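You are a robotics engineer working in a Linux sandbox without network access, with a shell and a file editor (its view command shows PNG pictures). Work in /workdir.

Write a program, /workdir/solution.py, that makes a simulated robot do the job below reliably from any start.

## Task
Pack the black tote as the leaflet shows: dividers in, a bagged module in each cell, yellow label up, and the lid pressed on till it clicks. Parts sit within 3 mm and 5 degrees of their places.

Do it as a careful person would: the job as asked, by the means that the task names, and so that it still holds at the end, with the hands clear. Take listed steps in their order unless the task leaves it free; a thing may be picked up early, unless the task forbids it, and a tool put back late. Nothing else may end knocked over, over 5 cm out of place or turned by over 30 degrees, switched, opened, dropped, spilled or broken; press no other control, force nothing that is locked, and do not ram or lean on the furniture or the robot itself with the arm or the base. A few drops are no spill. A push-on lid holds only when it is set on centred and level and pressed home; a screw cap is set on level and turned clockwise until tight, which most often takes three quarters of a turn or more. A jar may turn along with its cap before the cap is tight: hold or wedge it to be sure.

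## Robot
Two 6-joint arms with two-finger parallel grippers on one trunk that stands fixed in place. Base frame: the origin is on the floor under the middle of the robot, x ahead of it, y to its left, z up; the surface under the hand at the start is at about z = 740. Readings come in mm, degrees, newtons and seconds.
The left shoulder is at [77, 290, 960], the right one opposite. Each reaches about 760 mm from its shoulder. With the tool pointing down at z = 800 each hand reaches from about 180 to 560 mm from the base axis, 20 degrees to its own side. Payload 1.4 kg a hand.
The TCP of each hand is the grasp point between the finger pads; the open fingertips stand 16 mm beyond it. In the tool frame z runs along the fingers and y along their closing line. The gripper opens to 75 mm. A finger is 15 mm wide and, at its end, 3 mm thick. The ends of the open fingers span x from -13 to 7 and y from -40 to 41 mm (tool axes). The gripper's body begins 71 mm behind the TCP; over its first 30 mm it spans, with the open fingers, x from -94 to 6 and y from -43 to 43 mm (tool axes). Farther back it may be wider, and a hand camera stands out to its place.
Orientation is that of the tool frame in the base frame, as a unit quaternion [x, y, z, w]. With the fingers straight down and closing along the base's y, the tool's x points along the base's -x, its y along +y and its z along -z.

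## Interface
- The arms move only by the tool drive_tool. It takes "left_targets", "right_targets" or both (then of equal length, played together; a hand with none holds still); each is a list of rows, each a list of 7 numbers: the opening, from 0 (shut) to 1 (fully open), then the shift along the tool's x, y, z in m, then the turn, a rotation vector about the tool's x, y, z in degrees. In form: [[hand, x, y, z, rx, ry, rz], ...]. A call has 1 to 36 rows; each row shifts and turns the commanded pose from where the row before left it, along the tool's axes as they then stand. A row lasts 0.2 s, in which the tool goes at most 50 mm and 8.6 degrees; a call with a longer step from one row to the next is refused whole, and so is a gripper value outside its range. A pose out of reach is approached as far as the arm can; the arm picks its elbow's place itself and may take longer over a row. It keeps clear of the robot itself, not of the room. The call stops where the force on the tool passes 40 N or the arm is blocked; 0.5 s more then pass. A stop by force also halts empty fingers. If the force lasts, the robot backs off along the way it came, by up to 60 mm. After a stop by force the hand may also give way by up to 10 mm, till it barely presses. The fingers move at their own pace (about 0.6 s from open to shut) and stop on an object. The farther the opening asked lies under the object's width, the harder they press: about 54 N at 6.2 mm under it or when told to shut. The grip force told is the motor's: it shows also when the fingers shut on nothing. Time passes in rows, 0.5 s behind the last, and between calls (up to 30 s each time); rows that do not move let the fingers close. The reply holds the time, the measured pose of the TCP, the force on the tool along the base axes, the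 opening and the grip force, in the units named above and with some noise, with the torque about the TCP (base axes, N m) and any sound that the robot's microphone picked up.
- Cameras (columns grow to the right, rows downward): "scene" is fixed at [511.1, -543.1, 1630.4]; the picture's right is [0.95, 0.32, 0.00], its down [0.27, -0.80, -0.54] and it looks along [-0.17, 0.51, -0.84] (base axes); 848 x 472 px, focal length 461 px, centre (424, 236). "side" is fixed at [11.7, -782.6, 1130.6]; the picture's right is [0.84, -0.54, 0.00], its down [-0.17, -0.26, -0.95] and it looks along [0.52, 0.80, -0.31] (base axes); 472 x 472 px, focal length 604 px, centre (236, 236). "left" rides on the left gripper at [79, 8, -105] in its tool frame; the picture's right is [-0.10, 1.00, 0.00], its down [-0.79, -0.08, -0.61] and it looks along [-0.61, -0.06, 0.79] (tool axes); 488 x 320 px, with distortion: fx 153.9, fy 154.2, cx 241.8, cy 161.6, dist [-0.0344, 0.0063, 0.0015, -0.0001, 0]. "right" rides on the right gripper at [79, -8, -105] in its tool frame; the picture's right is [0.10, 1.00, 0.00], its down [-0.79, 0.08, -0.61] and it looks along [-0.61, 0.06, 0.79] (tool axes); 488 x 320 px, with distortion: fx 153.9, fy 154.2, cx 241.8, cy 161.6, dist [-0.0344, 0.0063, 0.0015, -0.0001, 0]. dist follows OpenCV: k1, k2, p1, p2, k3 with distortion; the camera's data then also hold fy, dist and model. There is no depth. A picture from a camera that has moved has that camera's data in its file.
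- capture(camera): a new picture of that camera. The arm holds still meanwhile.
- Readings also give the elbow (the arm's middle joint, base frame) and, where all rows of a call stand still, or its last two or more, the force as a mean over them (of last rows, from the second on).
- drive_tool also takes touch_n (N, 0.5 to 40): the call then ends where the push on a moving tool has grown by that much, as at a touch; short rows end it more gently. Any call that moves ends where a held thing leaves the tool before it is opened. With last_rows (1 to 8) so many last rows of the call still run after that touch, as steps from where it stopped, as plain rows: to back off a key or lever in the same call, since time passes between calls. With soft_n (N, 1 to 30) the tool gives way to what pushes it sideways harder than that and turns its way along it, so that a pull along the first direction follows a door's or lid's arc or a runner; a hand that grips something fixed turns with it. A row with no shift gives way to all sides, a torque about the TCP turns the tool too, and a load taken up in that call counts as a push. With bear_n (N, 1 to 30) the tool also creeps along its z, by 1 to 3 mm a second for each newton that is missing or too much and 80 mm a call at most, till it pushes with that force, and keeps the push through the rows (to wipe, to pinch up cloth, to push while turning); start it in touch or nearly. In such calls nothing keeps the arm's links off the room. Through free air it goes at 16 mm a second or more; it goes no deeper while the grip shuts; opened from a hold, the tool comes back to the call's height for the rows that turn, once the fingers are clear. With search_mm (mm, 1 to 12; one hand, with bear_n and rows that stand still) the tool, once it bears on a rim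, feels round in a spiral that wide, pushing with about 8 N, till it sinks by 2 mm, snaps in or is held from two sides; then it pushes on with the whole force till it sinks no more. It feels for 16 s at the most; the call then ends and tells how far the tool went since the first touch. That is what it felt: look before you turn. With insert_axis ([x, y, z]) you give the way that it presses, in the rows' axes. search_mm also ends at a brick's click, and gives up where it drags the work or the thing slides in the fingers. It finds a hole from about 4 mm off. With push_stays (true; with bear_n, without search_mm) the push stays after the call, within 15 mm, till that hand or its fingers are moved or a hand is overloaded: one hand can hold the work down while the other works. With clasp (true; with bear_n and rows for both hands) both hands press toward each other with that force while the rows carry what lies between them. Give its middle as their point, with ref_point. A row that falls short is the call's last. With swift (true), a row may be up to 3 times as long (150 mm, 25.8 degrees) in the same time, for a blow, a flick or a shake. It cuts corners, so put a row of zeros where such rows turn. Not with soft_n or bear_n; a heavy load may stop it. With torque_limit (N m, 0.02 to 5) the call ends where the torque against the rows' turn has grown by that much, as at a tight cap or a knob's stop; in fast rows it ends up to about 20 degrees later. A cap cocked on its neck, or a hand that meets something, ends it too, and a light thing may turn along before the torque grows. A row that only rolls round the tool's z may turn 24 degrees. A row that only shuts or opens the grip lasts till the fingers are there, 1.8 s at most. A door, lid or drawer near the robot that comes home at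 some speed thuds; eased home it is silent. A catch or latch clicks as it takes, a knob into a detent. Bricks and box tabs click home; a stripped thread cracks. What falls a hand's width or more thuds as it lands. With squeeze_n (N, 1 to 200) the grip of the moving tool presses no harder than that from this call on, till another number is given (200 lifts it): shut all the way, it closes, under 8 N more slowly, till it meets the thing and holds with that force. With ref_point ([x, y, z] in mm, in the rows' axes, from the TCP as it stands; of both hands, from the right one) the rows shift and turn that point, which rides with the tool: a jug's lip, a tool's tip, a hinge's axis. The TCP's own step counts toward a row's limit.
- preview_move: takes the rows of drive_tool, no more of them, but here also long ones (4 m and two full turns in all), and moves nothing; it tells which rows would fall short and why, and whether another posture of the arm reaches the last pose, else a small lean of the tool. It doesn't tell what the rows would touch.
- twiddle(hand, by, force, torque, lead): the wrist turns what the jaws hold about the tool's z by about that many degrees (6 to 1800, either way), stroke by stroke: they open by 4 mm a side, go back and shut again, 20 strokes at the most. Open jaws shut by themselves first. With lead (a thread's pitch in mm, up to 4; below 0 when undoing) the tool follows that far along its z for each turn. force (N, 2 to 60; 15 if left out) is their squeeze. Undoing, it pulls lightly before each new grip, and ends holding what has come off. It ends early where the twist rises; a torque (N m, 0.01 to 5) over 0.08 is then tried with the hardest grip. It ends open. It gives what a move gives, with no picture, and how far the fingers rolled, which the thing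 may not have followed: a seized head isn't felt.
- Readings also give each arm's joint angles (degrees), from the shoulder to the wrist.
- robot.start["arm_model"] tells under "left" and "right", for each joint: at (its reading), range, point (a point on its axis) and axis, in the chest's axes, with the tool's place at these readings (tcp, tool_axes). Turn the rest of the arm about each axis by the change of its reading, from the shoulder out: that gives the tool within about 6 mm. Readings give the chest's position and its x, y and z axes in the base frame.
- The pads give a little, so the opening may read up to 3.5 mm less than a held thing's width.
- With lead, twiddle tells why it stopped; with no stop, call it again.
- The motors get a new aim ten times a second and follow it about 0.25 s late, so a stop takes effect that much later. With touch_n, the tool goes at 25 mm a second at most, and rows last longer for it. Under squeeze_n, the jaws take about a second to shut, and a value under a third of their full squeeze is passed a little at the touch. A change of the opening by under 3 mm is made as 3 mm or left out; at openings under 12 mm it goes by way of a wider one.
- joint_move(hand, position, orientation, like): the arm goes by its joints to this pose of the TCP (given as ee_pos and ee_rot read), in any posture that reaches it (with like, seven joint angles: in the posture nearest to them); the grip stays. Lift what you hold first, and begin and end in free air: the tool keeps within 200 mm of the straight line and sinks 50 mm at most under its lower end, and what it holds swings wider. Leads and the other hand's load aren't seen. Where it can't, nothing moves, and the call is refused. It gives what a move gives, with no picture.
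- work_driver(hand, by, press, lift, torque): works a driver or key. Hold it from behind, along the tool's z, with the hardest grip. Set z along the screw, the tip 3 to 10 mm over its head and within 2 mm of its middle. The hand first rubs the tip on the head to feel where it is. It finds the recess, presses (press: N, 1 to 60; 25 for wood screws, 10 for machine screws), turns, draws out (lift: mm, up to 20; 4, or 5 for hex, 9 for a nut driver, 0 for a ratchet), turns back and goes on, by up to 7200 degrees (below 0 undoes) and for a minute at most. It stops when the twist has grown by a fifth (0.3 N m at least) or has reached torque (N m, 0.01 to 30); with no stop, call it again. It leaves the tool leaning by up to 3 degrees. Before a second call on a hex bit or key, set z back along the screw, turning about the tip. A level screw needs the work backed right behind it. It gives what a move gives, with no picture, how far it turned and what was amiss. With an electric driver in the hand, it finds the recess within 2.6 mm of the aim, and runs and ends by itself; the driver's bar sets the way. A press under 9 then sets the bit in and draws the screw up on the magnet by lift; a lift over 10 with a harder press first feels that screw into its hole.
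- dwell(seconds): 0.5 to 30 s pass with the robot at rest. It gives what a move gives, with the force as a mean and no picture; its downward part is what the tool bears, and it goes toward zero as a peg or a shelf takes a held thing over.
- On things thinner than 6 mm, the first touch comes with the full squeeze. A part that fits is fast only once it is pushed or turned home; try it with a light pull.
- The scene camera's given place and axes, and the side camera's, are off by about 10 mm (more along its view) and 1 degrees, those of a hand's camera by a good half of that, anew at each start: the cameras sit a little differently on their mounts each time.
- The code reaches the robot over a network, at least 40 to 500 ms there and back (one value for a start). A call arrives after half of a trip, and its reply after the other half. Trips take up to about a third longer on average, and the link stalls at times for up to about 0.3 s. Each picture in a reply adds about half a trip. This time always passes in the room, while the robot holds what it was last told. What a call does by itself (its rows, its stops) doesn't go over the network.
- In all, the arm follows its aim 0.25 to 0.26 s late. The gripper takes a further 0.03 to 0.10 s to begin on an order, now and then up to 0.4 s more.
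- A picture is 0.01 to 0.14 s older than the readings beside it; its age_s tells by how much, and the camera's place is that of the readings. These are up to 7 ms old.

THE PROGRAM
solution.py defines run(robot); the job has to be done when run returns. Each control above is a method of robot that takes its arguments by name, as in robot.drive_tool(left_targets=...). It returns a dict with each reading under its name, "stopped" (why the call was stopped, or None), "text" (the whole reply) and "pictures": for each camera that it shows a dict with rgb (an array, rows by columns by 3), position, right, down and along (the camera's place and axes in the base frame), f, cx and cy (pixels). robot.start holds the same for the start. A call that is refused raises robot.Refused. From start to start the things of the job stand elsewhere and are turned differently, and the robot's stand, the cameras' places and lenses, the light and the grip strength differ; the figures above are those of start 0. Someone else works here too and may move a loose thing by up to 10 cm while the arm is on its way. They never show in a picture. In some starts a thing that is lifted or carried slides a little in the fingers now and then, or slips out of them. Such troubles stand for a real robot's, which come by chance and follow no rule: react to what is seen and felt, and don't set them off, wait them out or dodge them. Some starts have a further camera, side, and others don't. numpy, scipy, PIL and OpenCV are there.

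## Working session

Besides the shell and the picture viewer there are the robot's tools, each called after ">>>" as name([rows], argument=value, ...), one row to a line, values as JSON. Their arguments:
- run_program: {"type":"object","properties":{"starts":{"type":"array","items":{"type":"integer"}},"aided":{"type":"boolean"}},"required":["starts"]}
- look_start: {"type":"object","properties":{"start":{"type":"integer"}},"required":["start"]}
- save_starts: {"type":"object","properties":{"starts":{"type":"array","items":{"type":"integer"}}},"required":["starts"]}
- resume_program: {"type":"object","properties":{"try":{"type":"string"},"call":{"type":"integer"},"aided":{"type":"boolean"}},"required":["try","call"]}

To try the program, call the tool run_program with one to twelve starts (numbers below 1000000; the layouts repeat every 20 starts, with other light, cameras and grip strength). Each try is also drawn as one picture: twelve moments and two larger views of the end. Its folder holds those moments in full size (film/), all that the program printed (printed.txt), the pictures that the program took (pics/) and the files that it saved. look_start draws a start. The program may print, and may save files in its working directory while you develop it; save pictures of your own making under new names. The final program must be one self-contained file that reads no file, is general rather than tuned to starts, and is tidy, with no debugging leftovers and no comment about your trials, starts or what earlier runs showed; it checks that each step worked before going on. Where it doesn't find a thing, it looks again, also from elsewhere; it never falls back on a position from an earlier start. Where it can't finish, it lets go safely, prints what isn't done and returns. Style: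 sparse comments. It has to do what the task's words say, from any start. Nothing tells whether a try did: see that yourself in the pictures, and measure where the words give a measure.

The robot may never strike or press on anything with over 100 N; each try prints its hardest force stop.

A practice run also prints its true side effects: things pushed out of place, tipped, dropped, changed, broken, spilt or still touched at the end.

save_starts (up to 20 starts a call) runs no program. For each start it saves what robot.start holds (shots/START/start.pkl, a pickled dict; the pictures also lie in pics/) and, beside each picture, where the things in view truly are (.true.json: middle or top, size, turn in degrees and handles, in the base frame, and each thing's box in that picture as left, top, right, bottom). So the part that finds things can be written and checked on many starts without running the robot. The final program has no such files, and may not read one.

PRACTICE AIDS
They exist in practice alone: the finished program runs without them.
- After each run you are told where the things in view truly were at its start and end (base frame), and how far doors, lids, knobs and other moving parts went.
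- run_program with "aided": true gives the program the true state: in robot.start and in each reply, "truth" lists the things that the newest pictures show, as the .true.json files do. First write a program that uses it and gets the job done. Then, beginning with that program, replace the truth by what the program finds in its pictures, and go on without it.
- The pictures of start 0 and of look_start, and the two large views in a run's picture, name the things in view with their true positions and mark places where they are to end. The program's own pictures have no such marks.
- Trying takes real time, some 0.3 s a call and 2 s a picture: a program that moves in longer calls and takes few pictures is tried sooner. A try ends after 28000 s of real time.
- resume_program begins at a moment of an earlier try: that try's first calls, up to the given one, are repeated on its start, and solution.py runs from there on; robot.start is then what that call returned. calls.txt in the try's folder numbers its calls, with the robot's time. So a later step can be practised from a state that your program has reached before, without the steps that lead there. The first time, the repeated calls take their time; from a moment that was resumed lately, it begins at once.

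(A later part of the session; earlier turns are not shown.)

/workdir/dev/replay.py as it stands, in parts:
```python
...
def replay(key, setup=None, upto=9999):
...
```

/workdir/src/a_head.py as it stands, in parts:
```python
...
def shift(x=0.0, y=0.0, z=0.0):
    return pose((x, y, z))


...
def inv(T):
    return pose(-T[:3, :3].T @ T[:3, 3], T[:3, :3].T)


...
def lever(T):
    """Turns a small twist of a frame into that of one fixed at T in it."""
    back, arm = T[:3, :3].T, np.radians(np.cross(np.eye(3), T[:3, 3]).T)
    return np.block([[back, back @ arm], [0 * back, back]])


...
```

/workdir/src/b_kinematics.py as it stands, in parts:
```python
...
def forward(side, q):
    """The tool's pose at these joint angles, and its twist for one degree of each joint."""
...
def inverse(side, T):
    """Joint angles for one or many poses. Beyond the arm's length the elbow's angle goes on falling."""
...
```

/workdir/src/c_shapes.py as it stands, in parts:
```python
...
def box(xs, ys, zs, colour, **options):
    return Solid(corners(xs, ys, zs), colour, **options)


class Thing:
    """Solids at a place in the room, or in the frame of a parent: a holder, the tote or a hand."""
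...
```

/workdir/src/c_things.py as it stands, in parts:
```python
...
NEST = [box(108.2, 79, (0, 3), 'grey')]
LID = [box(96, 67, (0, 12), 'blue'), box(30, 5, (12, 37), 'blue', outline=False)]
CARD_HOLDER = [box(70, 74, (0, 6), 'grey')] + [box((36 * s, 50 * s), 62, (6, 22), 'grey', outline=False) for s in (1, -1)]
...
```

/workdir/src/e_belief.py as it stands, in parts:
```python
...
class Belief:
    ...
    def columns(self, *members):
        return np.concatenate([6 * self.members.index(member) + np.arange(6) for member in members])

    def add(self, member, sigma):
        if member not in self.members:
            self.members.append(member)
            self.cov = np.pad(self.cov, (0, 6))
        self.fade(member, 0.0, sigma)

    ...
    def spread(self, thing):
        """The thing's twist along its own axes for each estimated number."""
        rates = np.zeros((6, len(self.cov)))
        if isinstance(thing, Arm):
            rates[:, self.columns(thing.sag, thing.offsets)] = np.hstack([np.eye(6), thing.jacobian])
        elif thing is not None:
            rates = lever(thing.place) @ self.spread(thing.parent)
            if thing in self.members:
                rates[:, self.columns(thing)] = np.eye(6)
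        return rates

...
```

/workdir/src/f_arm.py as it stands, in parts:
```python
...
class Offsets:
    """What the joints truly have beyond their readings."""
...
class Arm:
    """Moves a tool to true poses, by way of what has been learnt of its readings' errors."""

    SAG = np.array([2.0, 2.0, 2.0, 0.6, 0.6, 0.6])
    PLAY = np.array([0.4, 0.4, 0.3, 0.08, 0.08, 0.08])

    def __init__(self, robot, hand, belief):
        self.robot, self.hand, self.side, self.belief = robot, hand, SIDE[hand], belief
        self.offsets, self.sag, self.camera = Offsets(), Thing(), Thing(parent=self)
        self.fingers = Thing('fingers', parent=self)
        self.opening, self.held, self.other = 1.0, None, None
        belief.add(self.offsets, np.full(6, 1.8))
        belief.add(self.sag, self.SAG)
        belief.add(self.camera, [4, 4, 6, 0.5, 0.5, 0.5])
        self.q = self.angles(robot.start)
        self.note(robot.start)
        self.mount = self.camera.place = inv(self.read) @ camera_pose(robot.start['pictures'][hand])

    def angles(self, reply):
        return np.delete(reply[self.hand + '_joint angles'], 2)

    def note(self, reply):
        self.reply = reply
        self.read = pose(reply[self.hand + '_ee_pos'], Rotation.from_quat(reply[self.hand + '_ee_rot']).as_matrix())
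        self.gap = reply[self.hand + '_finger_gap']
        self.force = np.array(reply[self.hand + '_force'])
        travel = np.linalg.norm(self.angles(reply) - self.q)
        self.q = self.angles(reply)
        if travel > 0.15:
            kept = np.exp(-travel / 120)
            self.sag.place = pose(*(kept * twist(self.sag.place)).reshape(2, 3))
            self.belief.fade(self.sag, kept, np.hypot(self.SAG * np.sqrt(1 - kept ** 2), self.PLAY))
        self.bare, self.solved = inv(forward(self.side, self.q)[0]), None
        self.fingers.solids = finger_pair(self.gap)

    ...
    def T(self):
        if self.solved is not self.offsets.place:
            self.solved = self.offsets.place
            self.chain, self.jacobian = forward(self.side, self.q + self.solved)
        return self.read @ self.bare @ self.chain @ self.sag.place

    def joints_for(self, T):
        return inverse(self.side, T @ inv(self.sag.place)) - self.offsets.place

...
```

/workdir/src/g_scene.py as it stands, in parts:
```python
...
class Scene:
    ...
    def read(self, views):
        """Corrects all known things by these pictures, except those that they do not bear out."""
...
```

```bash
cd /workdir && cat src/g_scene.py src/h_planning.py
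```

```text
# ---------------------------------------------------------------- what is where

STANDING, LEANING, GRIPPED = (1, 1, 0.2, 0.4, 0.1, 0.8), (1, 1, 0.2, 2.5, 0.1, 0.6), (2, 0.1, 2, 0.3, 2, 0.3)


class Part(Thing):
    """A thing to be packed, with the measures for gripping it."""

    def __init__(self, name, solids, height, thickness, depth, offsets, squeeze, **where):
        super().__init__(name, solids, **where)
        self.height, self.thickness, self.depth, self.offsets, self.squeeze = height, thickness, depth, offsets, squeeze


class Scene:
    def __init__(self, robot):
        self.belief = Belief()
        self.arms = [Arm(robot, hand, self.belief) for hand in SIDE]
        self.arms[0].other, self.arms[1].other = self.arms[::-1]
        self.nest = Thing('nest', NEST, leeway=np.zeros(6))
        self.tote = Thing('tote', TOTE, self.nest)
        self.lid = Part('lid', LID, 37, 10, 20, (0,), 200)
        self.card_holder, self.bag_holder = Thing('divider holder', CARD_HOLDER), Thing('bag holder', BAG_HOLDER)
        self.short, *self.longs = [
            Part(name, solids, 52, 3, 18, (0, -28, 28, -45, 45, -62, 62), 200,
                 parent=self.card_holder, place=shift(0, y - 0.2, 6) @ turn(x=lean), leeway=LEANING)
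            for name, solids, y, lean in [('short divider', SHORT_CARD, -54, 3.7)] + [('long divider', LONG_CARD, y, -3) for y in (-18, 18, 54)]]
        self.modules = [Part('module', MODULE, 58, 21, 17, (0,), 40, parent=self.bag_holder, place=shift(x, y, 5), leeway=STANDING)
                        for x in (-52, 52) for y in (-81, -27, 27, 81)]
        for part in self.modules:
            part.play = (2.5, 2.5, 0.2, 0.4, 0.2, 2)
        for part in (self.short, *self.longs):
            part.play = (0.8, 0.4, 0.2, 0.5, 0.1, 0.25)
        self.all = [self.nest, self.tote, self.lid, self.card_holder, self.short, *self.longs, self.bag_holder, *self.modules]
        # colour, height and radius of the patch by which each is found
        self.patch = {self.lid: ('blue', 12, 80), self.nest: ('black', 45, 75),
                      self.card_holder: ('card', 40, 65), self.bag_holder: ('bag', 45, 95)}

    @property
    def known(self):
        return [thing for thing in self.all if thing in self.belief.members]

    def put(self, thing, parent, place, sigma):
        thing.parent, thing.place = parent, place
        self.belief.add(thing, sigma)

    def seat(self, part, place):
        part.leeway = np.array(part.play, float)
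        self.put(part, self.tote, place, part.play)

    def fit(self, views, fitted, others=None):
        fingers = [view.camera.parent.fingers for view in views]
        things = list(dict.fromkeys(fingers + fitted + (self.known if others is None else others)))
        return self.belief.fit([*zip(views, fingers), *itertools.product(views, fitted)], things)

    def read(self, views):
        """Corrects all known things by these pictures, except those that they do not bear out."""
        for thing in self.known:
            self.belief.fade(thing, 1.0, 0.15 * thing.leeway)
        saved = self.belief.save()
        found = self.fit(views, self.known)
        for part in [arm.held for arm in self.arms if arm.held]:
            unmoved, slid = self.belief.save(), self.slid(views, part)
            if np.abs(twist(inv(part.place) @ slid)).max() > 1.5:
                self.belief.restore(saved)
                self.put(part, part.parent, slid, GRIPPED)
                prior, again = self.belief.save(), self.fit(views, self.known)
                log('slid?', twist(inv(unmoved[1][unmoved[0].index(part)]) @ part.place), tuple(found[part]), tuple(again[part]))  # dev
                if share(again[part]) > share(found[part]) + 0.03:
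                    saved, found = prior, again
                else:
                    self.belief.restore(unmoved)
        sound = [thing for thing in self.known if share(found[thing]) > 0.3]
        if any(found[thing][0] > 5 for thing in self.known if thing not in sound):
            self.belief.restore(saved)
            found.update(self.fit(views, sound))
        return found

    def slid(self, views, part):
        """The place between the fingers that suits a held part best."""
        place, axes, guesses = part.place, part.parent.T[:3, :3], []
        steps = np.arange(-14, 14.1, 1)
        for angle in (0, -2, 2, -4, 4, -7, 7, -10, 10, -14, 14, -18, 18, -22, 22, -27, 27):
            part.place = turn(y=angle) @ place
            score, best = best_shift(views, part, self.known, corners(steps, (0,), steps) @ axes.T, 1.5)
            guesses.append((score - 0.001 * abs(angle), shift(*best @ axes) @ part.place))
        part.place = place
        return max(guesses, key=lambda guess: guess[0])[1]

    def search(self, view, base, yaws=np.arange(0, 360, 7.5)):
        """Finds a thing, with all that stands in it, anywhere in a picture."""
        inside = [thing for thing in self.all if thing.parent is base]
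        group = Thing('', base.solids + [solid for thing in inside for solid in moved(thing.solids, thing.place)], base)
        others = [thing for thing in self.known if thing is not base and thing not in inside]
        colour, height, radius = self.patch[base]
        steps, saved, guesses, outcomes = np.arange(-40, 41, 5), self.belief.save(), [], []
        for x, y, _ in patches(view, colour, TABLE + height, radius, others, 2):
            for yaw in yaws:
                base.place = shift(x, y, TABLE) @ turn(z=yaw)
                score, best = best_shift([view], group, [group, *others], corners(steps, steps, (0,)), 5)
                guesses.append((score, shift(*best) @ base.place))
            if max(guess[0] for guess in guesses) > 0.5:
                break
        for score, place in sorted(guesses, key=lambda guess: -guess[0])[:4]:
            self.put(base, None, place, [20, 20, 0, 0, 0, 6])
            found = self.fit([view], [group], others)[group]
            filled = overlap(view, group, [group], colour)[0]
            outcomes.append((filled * found[0] / (found[1] + 15), self.belief.save()))
            self.belief.restore(saved)
        score, state = max(outcomes, key=lambda outcome: outcome[0], default=(0, None))
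        log('search', base.name, score)  # dev
        self.belief.restore(state if score > 0.35 else saved)
        if score > 0.35 and base is self.nest and base.T[1, 0] < 0:
            self.put(base, None, base.place @ turn(z=180), [10, 10, 0, 0, 0, 3])
        for thing in inside if score > 0.35 else ():
            self.belief.add(thing, 0.7 * thing.leeway)
        return score > 0.35


# ---------------------------------------------------------------- grasps

LEANS = np.array(sorted(np.arange(-40, 40.1, 0.25), key=abs))
TILTS = np.array([turn(x=angle) for angle in LEANS])
FLIPS = (np.eye(4), turn(z=180))
HAND = finger_pair(25) + PALM + CAMERA


def grasp_pose(part, offset, pitch):
    """The tool in a part's frame. Pitch lowers the camera's side."""
    return shift(x=offset, z=part.height - part.depth + 16) @ turn(y=-pitch) @ DOWN


def leaned(arm, place, grasp, pivot=0.0, margin=1.5):
    """The tool's pose for a part at this place, and the least lean about the part's length that brings it in reach."""
    poses = place @ shift(z=pivot) @ TILTS @ shift(z=-pivot) @ grasp
    room = np.minimum(arm.margin(poses), margin)
    best = room.argmax()
    return poses[best], abs(LEANS[best]) if room[best] == margin else np.inf


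@functools.lru_cache(64)
def hand_points(gap):
    solids = finger_pair(gap) + CAMERA + [box((-94, 6), 50, (-101, -68), '')]
    return np.vstack([np.linspace(a, b, int(np.linalg.norm(b - a) / 3) + 2) for solid in solids for a, b in solid.ends])


def clearance(points, things):
    gaps = [points[:, 2].min() - TABLE]
    for thing in things:
        local = apply(inv(thing.T), points)
        gaps += [solid.distance(local).min() for solid in thing.solids if solid.opaque]
    return min(gaps)
```

```bash
cd /workdir && cat src/i_job.py dev/m_try.py dev/rec.py build.sh
```

```text
# ---------------------------------------------------------------- the job

class Trouble(Exception):
    """Something that another try does not mend."""


def raised(T, z):
    return shift(z=z - T[2, 3]) @ T


class Packer:
    CLEAR = RIM + 18  # a part's underside while it is carried

    def __init__(self, robot):
        self.robot, self.scene = robot, Scene(robot)
        self.arms, self.watcher = self.scene.arms, None

    def park(self, arm):
        goal = shift(220, 400 * arm.side, 980) @ DOWN
        if np.linalg.norm(arm.T[:3, 3] - goal[:3, 3]) > 40:
            arm.go(goal)
        if arm is self.watcher:
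            self.watcher = None

    def look(self, *arms):
        self.views = [arm.picture() for arm in arms if arm]
        found = self.scene.read(self.views)
        trace(self, found)  # dev
        return found

    def survey(self):
        scene = self.scene
        for arm in self.arms:
            self.park(arm)
        for arm in self.arms[::-1]:
            arm.opening = 1.0
            arm.go(shift(330, 170 * arm.side, 1020) @ turn(y=-10) @ DOWN)
            if not arm.find_fingers(arm.picture()):
                raise Trouble('fingers')
            arm.grip(15)
            for x, y, pitch in ((330, 170, 10), (400, 250, 25)):
                if x > 330:
                    arm.go(shift(x, y * arm.side, 1010) @ turn(y=-pitch) @ DOWN)
                self.look(arm)
                for base in (scene.lid, scene.nest, scene.card_holder if arm.side > 0 else scene.bag_holder):
                    if base not in scene.known:
                        scene.search(self.views[0], base)
            self.park(arm)

    def watch(self, arm, spot, busy):
        """Stands a hand where its camera sees a spot from the robot's side, clear of the other hand's poses."""
        hands = [Thing(solids=HAND, place=T) for T in busy]
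        options = []
        for distance, bearing, pitch in itertools.product(range(250, 351, 20), (25, 15, 35, 45), (15, 5, 28, -5)):
            eye = shift(*spot[:2], 960) @ turn(z=-bearing * arm.side) @ shift(x=-distance)
            goal = eye @ turn(z=45 * arm.side) @ turn(y=-pitch) @ DOWN @ shift(*-arm.mount[:3, 3])
            options.append((min(arm.margin(goal), 6) + min(clearance(apply(goal, hand_points(15)), hands), 15), -len(options), goal, (distance, bearing, pitch)))
        arm.opening = 0.2
        stop = arm.go(max(options)[2])
        log('watch', arm.hand, max(options)[0], max(options)[3], stop)  # dev
        self.watcher = arm

    def walls(self):
        """The leaflet behind the tote and the rack beside the table."""
        leaflet = Solid(np.vstack([corners((110, 400), 330, (0,)), corners((205, 400), 330, (265,))]), '')
        return Thing(solids=[leaflet, box(500, (-700, -510), (0, 900), '')], place=shift(*self.scene.nest.T[:3, 3]))

    def room(self, T, gap, but):
        return clearance(apply(T, hand_points(gap)), [self.walls()] + [thing for thing in self.scene.known if thing is not but])

    def plan(self, parts, seat, lowest):
        """The part, arm, grasp and turn of the seat that need the least lean and touch nothing."""
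        options, goal = [], self.scene.tote.T @ seat
        for arm, pitch, offset in itertools.product(self.arms, (-20, -10, 0, 10, 20, 28, 35), parts[0].offsets):
            grasp = grasp_pose(parts[0], offset, pitch)
            ends = [(flip, *leaned(arm, raised(goal, max(RIB_TOP, goal[2, 3])) @ flip, grasp, 0, 3)) for flip in FLIPS]
            for part, first in itertools.product(parts, FLIPS):
                start, lean = leaned(arm, shift(z=10) @ part.T @ first, grasp, part.height / 2, 3)
                for last, end, tilt in ends:
                    swing = abs(twist(inv(start) @ end)[5])
                    cost = lean + 4 * tilt + 0.04 * abs(pitch - 10) + 0.02 * abs(offset) + 0.03 * max(swing - 100, 0)
                    cost += 0.5 * (part.T[1, 3] * arm.side < 0) + 0.2 * (start[1, 0] * arm.side < 0) + 0.3 * (arm is self.watcher)
                    if np.isfinite(cost):
                        options.append((cost + 0.001 * np.hypot(*(part.T - goal)[:2, 3]), part, arm, first @ grasp, last @ first, (pitch, offset, lean, tilt)))
        for cost, part, arm, grasp, flip, info in sorted(options, key=lambda option: option[0]):
            start = leaned(arm, part.T, grasp, part.height / 2)[0]
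            end = leaned(arm, raised(goal, lowest) @ flip, grasp, 20)[0]
            if self.room(start, part.thickness + 21, part) > 2 and self.room(end, part.thickness + 5, part) > 1:
                log('plan', part.name, arm.hand, 'pitch,offset,lean,tilt', info)  # dev
                return part, arm, grasp, seat @ flip
        raise Trouble(f'the {parts[0].name} is out of reach')

    def pick(self, arm, part, grasp):
        over = lambda z: leaned(arm, part.T @ shift(z=z), grasp, part.height - part.depth)[0]
        arm.opening = (part.thickness + 21) / 75
        arm.go(raised(over(50), max(over(50)[2, 3], RIM + 45)))
        for z, step in ((part.depth + 8, 15), (0, 8)):
            found = self.look(arm)
            log('at part', tuple(found[part]), part.T[:3, 3])  # dev
            if share(found[part]) < 0.4:
                raise Trouble('not seen')
            arm.go(over(z), step=step)
        arm.settle(over(0), 1.0)
        arm.grip(0, squeeze_n=part.squeeze)
        log('gripped', arm.gap, arm.reply[arm.hand + '_finger_force'], arm.force, twist(inv(arm.T) @ over(0)))  # dev
        if abs(arm.gap - part.thickness + 0.7) > 1.5:
            raise Trouble('missed')
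        slip = twist(grasp @ inv(arm.T) @ part.T) * [1, 0, 1, 0, 1, 0]
        part.leeway, arm.held = np.array(GRIPPED), part
        self.scene.put(part, arm, inv(grasp) @ pose(slip[:3], slip[3:]), GRIPPED)
        out = part.T @ shift(z=20)
        self.carry(arm, out, raised(out, self.CLEAR), step=20)

    def aim(self, arm, place, pivot=0):
        return leaned(arm, place, inv(arm.held.place), pivot)[0]

    def carry(self, arm, *places, step=30):
        stop = arm.go(*[self.aim(arm, place) for place in places], step=step)
        if stop or abs(arm.gap - arm.held.thickness + 0.7) > 1.5:
            raise Trouble(f'carry {stop} {arm.gap}')

    def check(self, arm, seat):
        part = arm.held
        found = self.look(arm, self.watcher)
        log('held', tuple(found[part]), tuple(found[self.scene.tote]), 'off', twist(inv(self.scene.tote.T @ seat) @ part.T))  # dev
        if share(found[part]) < 0.4 or share(found[self.scene.tote]) < 0.3:
            raise Trouble('not seen in hand')

    def steer(self, arm, seat, z):
        """The tool's pose with the held part straight above its seat."""
        return self.aim(arm, raised(self.scene.tote.T @ seat, z), max(0, CARD_TOP - z) / 2)

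    def centre(self, arm, seat, within=0.6, tries=5):
        for _ in range(tries):
            goal = self.steer(arm, seat, arm.held.T[2, 3])
            miss = twist(inv(arm.held.T) @ goal @ arm.held.place)
            if np.hypot(*miss[:2]) + abs(miss[5]) + 0.3 * np.abs(miss[3:5]).sum() < 1.5 * within or arm.go(goal):
                break

    def lower(self, arm, seat, z, stride=6, push=7):
        """Lowers the held part step by step, steering it. Tells whether it got there."""
        part, behind = arm.held, 0.0
        while part.T[2, 3] > z + 1.2:
            before = part.T[2, 3]
            aim = max(before - stride, z - 0.5)
            stop = arm.go(self.steer(arm, seat, aim), step=stride)
            behind = max(0.0, behind + part.T[2, 3] - aim)
            log('  low', twist(inv(self.scene.tote.T @ seat) @ part.T), arm.force, behind)  # dev
            if stop or arm.force[2] > push and behind > 8 or behind > 35:
                arm.go(shift(z=behind - 6) @ arm.T)
                return False
        return True

    def fetch(self, arm, part, grasp, seat):
        """Brings a part over its seat, in view of the other hand."""
        goal = self.scene.tote.T @ seat
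        busy = [leaned(arm, raised(goal, z), grasp)[0] for z in (self.CLEAR, RIB_TOP, goal[2, 3])]
        own_side = (part.T - goal)[1, 3] * arm.side > 150
        if self.watcher is arm:
            self.park(arm)
        if own_side:
            self.watch(arm.other, goal[:3, 3], busy)
        else:
            self.park(arm.other)
        self.pick(arm, part, grasp)
        self.carry(arm, raised(goal, self.CLEAR))
        if not own_side:
            self.watch(arm.other, goal[:3, 3], busy)

    def insert(self, parts, seat):
        scene = self.scene
        part, arm, grasp, seat = self.plan(parts, seat, FLOOR + (27 if parts[0] in scene.modules else 2))
        self.fetch(arm, part, grasp, seat)
        self.check(arm, seat)
        self.lower(arm, seat, RIM + 4, 8)
        self.centre(arm, seat)
        self.check(arm, seat)
        self.centre(arm, seat)
        if not self.lower(arm, seat, CARD_TOP - 12):
            self.check(arm, seat)
            raise Trouble('blocked')
        self.check(arm, seat)
        gap = part.thickness + (4 if part in scene.modules else 8)
        end = next(z for z in np.arange(FLOOR, RIM) if self.room(self.steer(arm, seat, z), gap, part) > 1.5)
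        down = self.lower(arm, seat, end)
        self.centre(arm, seat, 0.8, 3)
        log('release', down, end, twist(inv(scene.tote.T @ seat) @ part.T), arm.force)  # dev
        arm.grip(gap)
        grasp, arm.held = inv(part.place), None
        held = part.T
        scene.seat(part, seat)
        arm.go(leaned(arm, shift(z=25) @ held, grasp, part.height)[0], step=12)
        arm.opening = 0.6
        arm.go(leaned(arm, raised(held, RIM - 15), grasp, part.height)[0], step=20)
        found = self.look(arm, self.watcher)
        log('PLACED', part.name, tuple(found[part]), twist(inv(seat) @ part.place))  # dev
        parts.remove(part)

    def close(self):
        scene, lid = self.scene, self.scene.lid
        for arm in self.arms:
            self.park(arm)
        part, arm, grasp, seat = self.plan([lid], shift(z=62), RIM - 9)
        self.fetch(arm, lid, grasp, seat)
        self.check(arm, seat)
        self.lower(arm, seat, RIM + 5, 6)
        self.centre(arm, seat, 0.3)
        self.check(arm, seat)
        self.centre(arm, seat, 0.3)
        self.lower(arm, seat, RIM - 12, 4)
        self.check(arm, seat)
        for _ in range(10):
            stop = arm.go(shift(z=-10) @ arm.T, step=5)
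            log('press', stop, twist(inv(scene.tote.T @ seat) @ lid.T), arm.force)  # dev
            if stop or arm.force[2] > 32 or 'click' in arm.reply['text']:
                break
        self.check(arm, seat)
        arm.grip(30)
        arm.held = None
        scene.put(lid, scene.tote, inv(scene.tote.T) @ lid.T, [1, 1, 2, 1, 1, 1])
        for _ in range(3):
            arm.go(shift(z=40) @ arm.T)
        found = self.look(arm, self.watcher)
        log('LID', tuple(found[lid]), twist(inv(seat) @ lid.place))  # dev
        for arm in self.arms:
            self.park(arm)

    def pack(self):
        scene = self.scene
        self.survey()
        along = shift(z=FLOOR - TABLE)
        self.insert([scene.short], along @ turn(z=90))
        longs, modules = list(scene.longs), list(scene.modules)
        for y in (-31, 0, 31):
            self.insert(longs, along @ shift(y=y))
        for x, y in itertools.product((43.6, -43.6), (-46, -15.5, 15.5, 46)):
            self.insert(modules, along @ shift(x, y))
        self.close()


def run(robot):
    robot = Recorder(robot)
    job = Packer(robot)
    try:
        job.pack()
    except Exception as e:
        import traceback
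        print(repr(e)[:200]); log(traceback.format_exc()[-900:])
        job.look(*job.arms); robot.capture(camera='scene')
    robot.save()


class Recorder:
    def __init__(self, robot):
        self.robot, self.start, self.Refused = robot, robot.start, robot.Refused
        self.log = [('start', robot.start)]

    def __getattr__(self, name):
        def call(**kw):
            reply = getattr(self.robot, name)(**kw)
            self.log.append(((name, kw), reply))
            if name != 'capture':
                extra = [l for l in reply['text'].split('\n') if not l.startswith(('t:', 'left_', 'right_', 'chest', 'stops so far')) and 'joints allow' not in l]
                if extra: log('   TEXT', len(self.log) - 1, ' | '.join(extra)[:300])
            return reply
        return call

    def save(self):
        import pickle
        pickle.dump(self.log, open('log.pkl', 'wb'))
        pickle.dump(TRACE, open('trace.pkl', 'wb'))
        open('log.txt', 'w').write('\n'.join(LINES) + '\n')


LINES, TRACE = [], []


def log(*a):
    f = lambda x: '[' + ' '.join('%.1f' % v for v in x) + ']' if isinstance(x, np.ndarray) else '%.2f' % x if isinstance(x, (float, np.floating)) else '(' + ','.join(f(v) for v in x) + ')' if isinstance(x, tuple) else str(x)
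    LINES.append('p%d ' % (len(TRACE) - 1) + ' '.join(f(x) for x in a))


def trace(job, found):
    sc = job.scene
    for k, view in enumerate(job.views):
        arm = view.camera.parent
        TRACE.append(dict(call=len(job.robot.log) - len(job.views) + k, hand=arm.hand,
                          arms={a.hand: (a.camera.place, a.offsets.place, a.sag.place) for a in sc.arms},
                          things=[(sc.all.index(t), t.T, getattr(t.parent, 'hand', None), tuple(map(int, found[t]))) for t in sc.known]))
#!/bin/bash
cd /workdir; cat src/*.py > solution.py
if [ -n "$1" ]; then cat dev/rec.py "$@" >> solution.py; fi
python3 -c "import solution"
```

```bash
cd /workdir && cat dev/lib.py dev/replay.py dev/armfit.py dev/campose.py dev/show.py dev/err.py dev/rel.py; ls runs
```

```text
import sys, pickle, glob
sys.path.insert(0, '/workdir/dev')
import numpy as np
np.set_printoptions(precision=2, suppress=True, linewidth=200)
for _f in sorted(glob.glob('/workdir/src/*.py')):
    exec(compile(open(_f).read(), _f, 'exec'))
from view import pics, sheet, gam
from truth import truth, start
def cam_pose(p): 
    R = np.array([p['right'], p['down'], p['along']]).T; u, _, v = np.linalg.svd(R)
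    return pose(p['position'], u @ v)
def read_pose(r, h): return pose(r[h + '_ee_pos'], Rotation.from_quat(r[h + '_ee_rot']).as_matrix())
def draw(view, things, S=3, allthings=None, crop=None, g=0.6, wire=False):
    im = cv2.resize(gam(view.rgb.clip(0, 255), g), None, fx=S, fy=S, interpolation=cv2.INTER_CUBIC)
    px = lambda uv: tuple(int(round(((x + .5) * S - .5) * 8)) for x in uv)
    cs, _ = cv2.findContours(cv2.resize((view.hidden[False] > 0).astype(np.uint8), None, fx=S, fy=S, interpolation=cv2.INTER_NEAREST), cv2.RETR_LIST, cv2.CHAIN_APPROX_SIMPLE)
    cv2.drawContours(im, cs, -1, (255, 128, 0), 1)
    for t in things:
        if wire:
            for s in t.solids:
                for a, b in s.ends:
                    L = apply(inv(view.T) @ t.T, np.linspace(a, b, 12))
                    L = L[L[:, 2] > 5]
                    uv = view.pixels(L).clip(-2000, 2000)
                    for u, v in zip(uv, uv[1:]): cv2.line(im, px(u), px(v), (255, 0, 255), 1, cv2.LINE_AA, 3)
        else:
            P, N, C = outline(view, t, allthings or things)
            U = view.project(apply(t.T, P)); o, w = find_edges(view, t, U, N, C, 2)
            for uv, ok in zip(U, (w > 0.3) & (abs(o) < 1.2)): cv2.circle(im, px(uv), 3 * S, (0, 255, 255) if ok else (255, 0, 0), -1, cv2.LINE_AA, 3)
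    if crop: im = im[crop[1] * S:crop[3] * S, crop[0] * S:crop[2] * S]
    return im

def log(*a): print(*[round(x, 2) if isinstance(x, float) else x for x in a])
class Fake:
    def __init__(s, run):
        s.L = pickle.load(open(f'/workdir/runs/{run}/log.pkl', 'rb')); s.start = s.L[0][1]
    def capture(s, camera): return s.now
    def shots(s, sc):
        for t, r in s.L[1:]:
            if 'left_ee_pos' in r:
                for a in sc.arms: a.note(r)
            elif r.get('pictures'):
                s.now = r; yield [a for a in sc.arms if a.hand in r['pictures']][0]

def find_run(key): return sorted(glob.glob(f'/workdir/runs/{key}*'))[0].split('/')[-1]
def restore(F, t):
    """scene, arm, view and things of a traced look"""
    sc = Scene(F); arm = [x for x in sc.arms if x.hand == t['hand']][0]
    last = [r for n, r in F.L[:t['call']] if 'left_ee_pos' in r][-1]
    for x in sc.arms:
        x.note(last); x.camera.place, x.offsets.place, x.sag.place = t['arms'][x.hand]
    F.now = F.L[t['call']][1]; arm.picture()
    for k, T, c, f in t['things']:
        th = sc.all[k]; a = [x for x in sc.arms if x.hand == c]
        if a: sc.put(th, a[0], inv(a[0].T) @ T, GRIPPED); a[0].held = th
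        else: sc.put(th, None, T, th.leeway)
    return sc, arm, arm.picture()
"""Replays the looks of a run through the present src (estimation only)."""
import os; os.environ['OMP_NUM_THREADS'] = os.environ['OPENBLAS_NUM_THREADS'] = '1'
import sys; sys.path.insert(0, '/workdir/dev')
import lib
from lib import *
lib.log = lambda *a: None
NAMES = lambda k: {1: ('black tote', 37), 2: ('lid', 18.5), 4: ('short divider', 26)}.get(k, ('long divider', 26) if 4 < k < 8 else ('bagged module', 29) if k > 8 else None)
def terr(k, T, tr):
    n, h = NAMES(k); c = apply(T, [0, 0, h]); cand = [x for x in tr if n in x['name'] and 'holder' not in x['name']]
    if not cand: return np.full(3, np.nan)
    x = min(cand, key=lambda x: np.linalg.norm(x['centre'] - c)); d = c - x['centre']
    return d if np.linalg.norm(d) < 16 else np.full(3, np.nan)
def replay(key, setup=None, upto=9999):
    run = find_run(key); F = Fake(run); TR = pickle.load(open(f'/workdir/runs/{run}/trace.pkl', 'rb'))
    by = {t['call']: (i, t) for i, t in enumerate(TR)}
    sc = Scene(F); views = []; seen = set()
    if setup: setup(sc)
    for n, (c, r) in enumerate(F.L):
        if n == 0: continue
        if 'left_ee_pos' in r:
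            for a in sc.arms:
                if a.hand + '_targets' in c[1] or c[1].get('hand') == a.hand: a.note(r)
            continue
        if c[0] != 'capture' or c[1]['camera'] not in SIDE: continue
        arm = [a for a in sc.arms if a.hand == c[1]['camera']][0]; F.now = r
        if n not in by:
            if arm.hand not in seen: arm.find_fingers(arm.picture()); seen.add(arm.hand)
            continue
        i, t = by[n]
        if i > upto: return
        if not views:
            arm.picture()
            for k, T, hand, f in t['things']:
                th = sc.all[k]; a = [x for x in sc.arms if x.hand == hand]
                if a and th.parent is not a[0]:
                    old = Arm.__new__(Arm); old.__dict__.update(a[0].__dict__); old.offsets, old.sag, old.solved = Offsets(), Thing(place=t['arms'][hand][2]), None; old.offsets.place = t['arms'][hand][1]
                    sc.put(th, a[0], inv(old.T) @ T, GRIPPED); a[0].held = th; th.leeway = np.array(GRIPPED)
                elif not a and isinstance(th.parent, Arm):
                    th.parent.held = None; tote = [x[1] for x in t['things'] if x[0] == 1][0]
                    p = inv(tote) @ T
                    seat = shift(0 if k < 8 else 43.5 * np.sign(p[0, 3]), 31 * round(p[1, 3] / 31) if k < 8 else 31 * np.floor(p[1, 3] / 31) + 15.5, 7 if k > 2 else 62) @ turn(z=90 * round(yaw_of(p) / 90))
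                    if hasattr(sc, 'seat'): sc.seat(th, seat)
                    else: th.leeway = np.array([0.7, 0.7, 0.2, 0.4, 0.2, 0.5]); sc.put(th, sc.tote, seat, [2, 2, 2, 1.5, 1, 1.5])
                elif th not in sc.known:
                    if th.parent is None:
                        if th is sc.nest and T[1, 0] < 0: T = T @ turn(z=180)
                        sc.put(th, None, T, [5, 5, 0, 0, 0, 1.5])
                    else: sc.belief.add(th, 0.7 * th.leeway)
        views.append(arm.picture())
        if n + 1 in by and F.L[n + 1][0][1]['camera'] != arm.hand: continue
        found = sc.read(views)
        yield i, sc, views, found, r.get('truth', []) + F.L[n - len(views) + 1][1].get('truth', [])
        views = []
if __name__ == '__main__':
    for key in sys.argv[1:]:
        R = []
        for i, sc, views, found, tr in replay(key):
            for a in sc.arms:
                if a.held and found[sc.tote][1] > 50:
                    k = sc.all.index(a.held); e, et = terr(k, a.held.T, tr), terr(1, sc.tote.T, tr)
                    R.append([k, *(e - et)]); print(i, a.held.name[:6], 'rel', (e - et).round(1), 'tote', et.round(1), *found[a.held], *found[sc.tote])
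        R = np.array(R)
        for nm, m in (('cards', (R[:, 0] > 3) & (R[:, 0] < 8)), ('modules', R[:, 0] > 8)): print(nm, np.nanmean(R[m, 1:], 0), np.nanstd(R[m, 1:], 0))
        for k, th in enumerate(sc.all):
            if k > 3 and th.parent is sc.tote: print(th.name, th.place[:3, 3], terr(k, th.T, tr) - terr(1, sc.tote.T, tr))
import sys; sys.path.insert(0, '/workdir/dev')
from replay import *
from scipy.optimize import least_squares
def chain(side, q):
    points = np.array([[60, 0, 960], [80, 0, 960], [80, 0, 1224], [325, 0, 1284], [325, 0, 1210], [325, 0, 1210.0]]); points[:, 1] = 300 * side
    axes = np.array([[0, 0, -side], [0, 1, 0], [0, 1, 0], [0, 1, 0], [side, 0, 0], [0, 0, side]], float); C = np.eye(4)
    for j, angle in enumerate(q - np.array([0, 0, 90, 90, 90, 0])):
        step = shift(*points[j]) @ turn(*axes[j] * angle) @ shift(*-points[j]); points[j], axes[j] = apply(C, points[j]), C[:3, :3] @ axes[j]; C = C @ step
    return points, axes, C @ shift(281, 300 * side, 1043.7) @ DOWN
def torque(side, q):
    p, a, T = chain(side, q)
    masses = [(2, (p[1] + p[2]) / 2, 1.0), (3, (p[2] + p[3]) / 2, 0.9), (4, p[3], 0.4), (6, apply(T, [-40, 0, -100]), 0.9)]
    return np.array([sum(m * 9.81e-3 * np.cross(c - p[j], [0, 0, -1]) @ a[j] for k, c, m in masses if j < k) for j in range(6)])
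def play(qs, w):
    s = np.zeros(6)
    for d in np.diff(qs, axis=0): s = np.clip(s + d / w, -1, 1)
    return s
def fit(D, side, terms, w=0.5):
    sizes = dict(off=(6, 3), mount=(6, 0), grav=(6, 1), play=(6, .5), base=(6, 0), gain=(6, 2), ecc=(12, 1))
    sig = np.concatenate([dict(mount=[6, 6, 8, 1, 1, 1], base=[5, 5, 5, .5, .5, .5]).get(t, [sizes[t][1]] * sizes[t][0]) for t in terms])
    X = [(d, d['qs'][-1], torque(side, d['qs'][-1]), play(d['qs'], w), inv(forward(side, d['qs'][-1])[0])) for d in D]
    def res(x, raw=False):
        P, k = {}, 0
        for t in terms: P[t] = x[k:k + sizes[t][0]]; k += sizes[t][0]
        g = lambda t: P.get(t, np.zeros(sizes[t][0])); R = []
        for d, q, tau, s, bare in X:
            dq = g('off') + g('grav') * tau + g('play') * s + g('gain') * (q - [30, 40, 70, 70, 90, 0]) / 100 + g('ecc')[:6] * np.sin(np.radians(q)) + g('ecc')[6:] * np.cos(np.radians(q))
            B = shift(0, 0, 960) @ pose(g('base')[:3], g('base')[3:]) @ shift(0, 0, -960)
            cam = B @ d['read'] @ bare @ forward(side, q + dq)[0] @ d['mount'] @ pose(g('mount')[:3], g('mount')[3:])
            e = twist(inv(cam) @ d['cam'])
            R.append(e if raw else np.linalg.solve(np.linalg.cholesky(d['cov'] + np.diag([.5, .5, .5, .1, .1, .1]) ** 2), e))
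        return (np.array(R), P) if raw else np.r_[np.concatenate(R), x / sig]
    x = np.zeros(len(sig)); r0 = res(x); J = np.stack([(res(x + 0.01 * e) - r0) * 100 for e in np.eye(len(x))], 1); W = np.ones(len(r0))
    for it in range(8):
        r = res(x)
        if it > 2: W[:-len(x)] = np.repeat(1 / np.sqrt(1 + (r[:-len(x)].reshape(-1, 6) ** 2).mean(1) / 4), 6)
        x = x - np.linalg.lstsq(J * W[:, None], r * W, rcond=None)[0]
    return res(x, True)
if __name__ == '__main__':
  for key in sys.argv[1:]:
    run = find_run(key); A = pickle.load(open(f'/workdir/tmp/cam_{run}.pkl', 'rb'))
    for h, side in SIDE.items():
        D, seen = [], set()
        for d in A:
            k = tuple(d['qs'][-1].round())
            if d['hand'] == h and share(d['n']) > 0.65 and d['n'][0] > 150 and k not in seen: D.append(d); seen.add(k)
        print(run, h, len(D))
        for terms in (['mount', 'off'], ['mount', 'off', 'grav'], ['mount', 'off', 'play'], ['mount', 'off', 'gain'], ['mount', 'off', 'base'], ['mount', 'off', 'ecc'], ['mount', 'off', 'grav', 'play']):
            R, P = fit(D, side, terms)
            print('  %-22s rms %s' % ('+'.join(terms), np.percentile(abs(R), 80, axis=0)), *[P[t] for t in terms[1:][-2:]])
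"""campose.py runs...: true camera poses of all traced views (aided runs) -> tmp/cam_<run>.pkl"""
import sys; sys.path.insert(0, '/workdir/dev')
from replay import *
for key in sys.argv[1:]:
    run = find_run(key); F = Fake(run); TR = pickle.load(open(f'/workdir/runs/{run}/trace.pkl', 'rb'))
    tr0 = truth(int(run.split('start')[1]) % 20); get = lambda n: [x for x in tr0 if n in x['name']][0]
    out = []
    for i, t in enumerate(TR):
        sc, arm, v = restore(F, t)
        if sc.nest not in sc.known: continue
        Gs = {}
        for th, n, sym in ((sc.nest, 'black tote', 180), (sc.lid, 'lid', 180), (sc.card_holder, 'divider holder', 180), (sc.bag_holder, 'bag holder', 90)):
            if th not in sc.known or th.parent is not None: continue
            x = get(n); dy = (x['yaw'] - yaw_of(th.T) + sym / 2) % sym - sym / 2
            G = shift(*x['centre'][:2], 740) @ turn(z=yaw_of(th.T) + dy) @ inv(th.T)
            if np.linalg.norm((G @ th.T - th.T)[:3, 3]) < 30: Gs[th] = G
        if not Gs: continue
        near = lambda T: min(Gs, key=lambda b: np.linalg.norm((b.T - T)[:2, 3]))
        cam = Gs[near(arm.T)] @ v.T
        for th, G in [(th, Gs[near(th.T)]) for th in sc.known if th.parent is None]: th.place = G @ th.place
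        if sc.tote.T[1, 0] < 0: sc.tote.place = sc.tote.place @ turn(z=180)
        static = [th for th in sc.known if th.parent is None]
        others = sc.known + [arm.fingers]
        b = Belief(); free = Thing(parent=Thing(), place=cam); v.camera = free
        for th in sc.known:
            if th.parent is not None: th.place, th.parent = cam @ inv(arm.camera.T) @ th.T, None
        v.hidden[True] = v.hidden[False]
        others = [o for o in others if o is not arm.fingers]
        b.add(free, [5, 5, 5, 1, 1, 1])
        for th in static: b.add(th, [.05, .05, 0, 0, 0, .02] if th is sc.nest else [.4, .4, 0, 0, 0, .3] if th in Gs or th is sc.tote else [1, 1, .2, .5, .2, .6])
        f = b.fit([(v, th) for th in static], others); n = sum(f.values())
        last = [r for c, r in F.L[:t['call']] if 'left_ee_pos' in r]
        qs = [arm.angles(r) for r in last]
        out.append(dict(i=i, hand=arm.hand, cam=free.place, cov=b.cov[:6, :6], n=n, read=arm.read, mount=arm.mount, qs=np.array(qs), held=arm.held and arm.held.name, force=arm.force))
    pickle.dump(out, open(f'/workdir/tmp/cam_{run}.pkl', 'wb'))
    print(run, len(out), np.percentile([share(o['n']) for o in out], [5, 25, 50]))
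"""show.py run out.png idx [idx...] [-w] [-s S] [-c x0,y0,x1,y1] [-n cols] [-r]: overlays of traced looks"""
import sys; sys.path.insert(0, '/workdir/dev')
from lib import *
import argparse
ap = argparse.ArgumentParser(); ap.add_argument('run'); ap.add_argument('out'); ap.add_argument('idx', type=int, nargs='+')
ap.add_argument('-w', action='store_true'); ap.add_argument('-r', action='store_true'); ap.add_argument('-s', type=int, default=2); ap.add_argument('-c'); ap.add_argument('-n', type=int, default=2)
a = ap.parse_args()
run = glob.glob(f'/workdir/runs/{a.run}*')[0].split('/')[-1]
F = Fake(run); TR = pickle.load(open(f'/workdir/runs/{run}/trace.pkl', 'rb'))
ims = []
for i in a.idx:
    sc, arm, v = restore(F, TR[i]); things = sc.known
    crop = a.c and [int(x) for x in a.c.split(',')]
    ims.append(draw(v, [] if a.r else things + [arm.fingers], a.s, crop=crop, wire=a.w))
sheet(ims, a.n, a.out, a.idx)
"""err.py run [from to]: estimate minus truth of the held part and the tote at each look (aided runs)"""
import sys; sys.path.insert(0,'/workdir/dev')
from lib import *
run = glob.glob(f'/workdir/runs/{sys.argv[1]}*')[0].split('/')[-1]
F = Fake(run); TR = pickle.load(open(f'/workdir/runs/{run}/trace.pkl','rb'))
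lo, hi = (int(sys.argv[2]), int(sys.argv[3])) if len(sys.argv) > 2 else (0, len(TR))
def name(k): return {1:('black tote',37),2:('lid',18.5),4:('short divider',26)}.get(k, ('long divider',26) if 4<k<8 else ('bagged module',29) if k>8 else None)
def err(k,T,tr):
    n,h = name(k); c = apply(T,[0,0,h]); cand=[x for x in tr if n in x['name'] and 'holder' not in x['name']]
    if not cand: return None
    x=min(cand,key=lambda x:np.linalg.norm(x['centre']-c))
    return '%s d=%s yaw %.0f tilt est %.0f true %d'%(n[:6], (c-x['centre']).round(1), (yaw_of(T)-x['yaw']+90)%180-90, np.degrees(np.arccos(min(1,T[2,2]))), x.get('tilt',0))
for i in range(lo,min(hi+1,len(TR))):
    t=TR[i]; tr=F.L[t['call']][1].get('truth',[])
    out=[]
    for k,T,c,f in t['things']:
        if c: out.append('HELD %s %s'%(err(k,T,tr),f))
    for k,T,c,f in t['things']:
        if k==1 and out: out.append(str(err(k,T,tr))[6:30])
    if out: print(i,t['hand'][0],' | '.join(out))
"""rel.py runs: true module position in the tote before release, after it and after the hand has left"""
import sys; sys.path.insert(0,'/workdir/dev')
from lib import *
for key in sys.argv[1:]:
  for d in sorted(glob.glob(f'/workdir/runs/{key}*')):
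    F=Fake(d.split('/')[-1]); R=[r for n,r in F.L if 'left_ee_pos' in r]; print(d)
    for i in range(2,len(R)-3):
        for h in SIDE:
            if R[i-1][h+'_finger_force']>15 and R[i][h+'_finger_force']<10 and R[i-1][h+'_finger_gap']>15:
                T=read_pose(R[i-1],h); out=[]
                for r in R[i-2:i+3]:
                    tr=r.get('truth',[]); c=[x for x in tr if 'module' in x['name']]; t=[x for x in tr if 'black tote' in x['name']]
                    if not c or not t: out.append('?'); continue
                    x=min(c,key=lambda x:np.linalg.norm(x['centre'][:2]-T[:2,3])); p=np.array(x['centre'])-t[0]['centre']
                    out.append('%3d %3d %2d t%d'%(*p,x['tilt']))
                print(h[0],'toolx',T[:3,0].round(1),'|'.join(out),'arm moved',(read_pose(R[i],h)-T)[:3,3].round(1))
002_start0
003_start17
004_start1
005_start11
005_start27
005_start7
006_start12
006_start17
006_start19
006_start5
007_start7
008_start7
009_start7
010_start7
011_start0
011_start11
011_start16
011_start3
```

```bash
cd /workdir && cp -r src tmp/src_ctx4 && python3 - <<'E'
import re
def sub(f, a, b):
    s = open(f).read(); assert s.count(a) == 1, (f, a, s.count(a)); open(f, 'w').write(s.replace(a, b))
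f = 'src/f_arm.py'
sub(f, "SAG = np.array([2.0, 2.0, 2.0, 0.6, 0.6, 0.6])", "SAG = np.array([1.6, 1.6, 1.6, 0.4, 0.4, 0.4])")
sub(f, """        self.opening, self.held, self.other = 1.0, None, None
        belief.add(self.offsets, np.full(6, 1.8))
""", """        self.nominal = shift(60, 300 * self.side, 960)
        self.shoulder, self.slack = Thing(place=self.nominal), np.zeros(6)
        self.opening, self.held, self.other = 1.0, None, None
        belief.add(self.shoulder, [7, 5, 6, 0.5, 1.4, 0.5])
        belief.add(self.offsets, [1.0, 1.5, 1.0, 2.3, 1.6, 2.6])
""")
sub(f, """        self.q = self.angles(reply)
        if travel""", """        self.slack[0] = np.clip(self.slack[0] - (self.angles(reply) - self.q)[0], -0.11, 0.11)
        self.q = self.angles(reply)
        if travel""")
sub(f, "forward(self.side, self.q + self.solved)", "forward(self.side, self.q + self.solved + self.slack)")
sub(f, "return self.read @ self.bare @ self.chain @ self.sag.place", "return self.shoulder.place @ inv(self.nominal) @ self.read @ self.bare @ self.chain @ self.sag.place")
sub(f, "        return inverse(self.side, T @ inv(self.sag.place)) - self.offsets.place", """        T = self.nominal @ inv(self.shoulder.place) @ T @ inv(self.sag.place)
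        return inverse(self.side, T) - self.offsets.place - self.slack""")
sub('src/e_belief.py', "            rates[:, self.columns(thing.sag, thing.offsets)] = np.hstack([np.eye(6), thing.jacobian])",
"""            from_shoulder = lever(inv(thing.shoulder.place) @ thing.T)
            rates[:, self.columns(thing.sag, thing.offsets, thing.shoulder)] = np.hstack([np.eye(6), thing.jacobian, from_shoulder])""")
sub('src/c_things.py', "box(30, 5, (12, 37)", "box(30, 6, (12, 37)")
sub('src/g_scene.py', "LID, 37, 10, 20", "LID, 37, 12, 20")
sub('dev/rec.py', "(a.camera.place, a.offsets.place, a.sag.place)", "(a.camera.place, a.offsets.place, a.sag.place, a.shoulder.place, a.slack.copy())")
sub('dev/lib.py', "x.camera.place, x.offsets.place, x.sag.place = t['arms'][x.hand]", "set_arm(x, t['arms'][x.hand])")
sub('dev/lib.py', "def restore(F, t):", """def set_arm(x, s):
    x.camera.place, x.offsets.place, x.sag.place = s[:3]
    x.shoulder.place, x.slack = s[3:] if len(s) > 3 else (x.nominal, np.zeros(6))
    x.solved = None
def restore(F, t):""")
sub('dev/replay.py', "old.offsets, old.sag, old.solved = Offsets(), Thing(place=t['arms'][hand][2]), None; old.offsets.place = t['arms'][hand][1]", "old.offsets, old.sag, old.shoulder, old.camera = Offsets(), Thing(), Thing(), Thing(); set_arm(old, t['arms'][hand])")
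E
(time python3 dev/replay.py 011_start0) 2>&1 | tail -42; grep -c . runs/011_start0/log.txt
```

```text
7 short  rel [-0.7 -0.4  0.6] tote [  2.2 -11.7   0. ] 113 141 281 308
9 short  rel [-0.4  0.1  0.9] tote [  2.2 -11.7   0. ] 109 131 281 327
11 short  rel [-0.7  0.8 -0. ] tote [  2.  -11.6   0. ] 91 113 254 306
17 long d rel [-0.4 -1.4  0.3] tote [  0.4 -10.6   0. ] 208 287 254 278
19 long d rel [-1.1 -1.1  0.8] tote [  0.6 -10.5   0. ] 197 282 205 230
21 long d rel [-0.4 -1.3 -0.4] tote [  0.6 -10.4   0. ] 195 270 209 233
27 long d rel [-0.3 -0.1  0.2] tote [  0.4 -10.5   0. ] 217 307 204 214
29 long d rel [-0.5 -0.3  0.5] tote [  0.5 -10.5   0. ] 183 267 202 212
31 long d rel [-0.5 -0.5  4.2] tote [  0.5 -10.5   0. ] 172 260 215 245
37 long d rel [-0.7  1.8 -0.2] tote [ -0.9 -10.5  -0. ] 250 321 183 189
39 long d rel [-0.3  1.3  0.2] tote [ -1.  -10.6  -0. ] 253 308 187 192
41 long d rel [ 0.2  2.5 -0.5] tote [ -1.1 -10.6  -0. ] 168 225 238 246
47 module rel [nan nan nan] tote [-2.1 -9.3 -0. ] 69 142 132 243
49 module rel [ 1.2 -1.2 -1. ] tote [-2.2 -9.2 -0. ] 97 144 183 244
51 module rel [nan nan nan] tote [-2.3 -9.2 -0. ] 46 140 120 222
53 module rel [ 2.9 -2.4 -1.3] tote [-2.3 -9.3 -0. ] 87 164 129 248
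cards [-0.5   0.12  0.55] [0.3  1.2  1.18]
modules [ 2.04 -1.8  -1.13] [0.88 0.59 0.13]
short divider [ 0.09 -0.09  7.16] [0.09 0.05 0.16]
long divider [ 0.09 -0.37  7.18] [0.45 0.08 0.18]
long divider [  0.15 -30.99   7.25] [ 1.02 -1.5   0.25]
long divider [ 0.09 30.94  7.11] [0.11 1.74 0.11]

real	1m21.716s
user	1m20.096s
sys	0m0.681s
148
```

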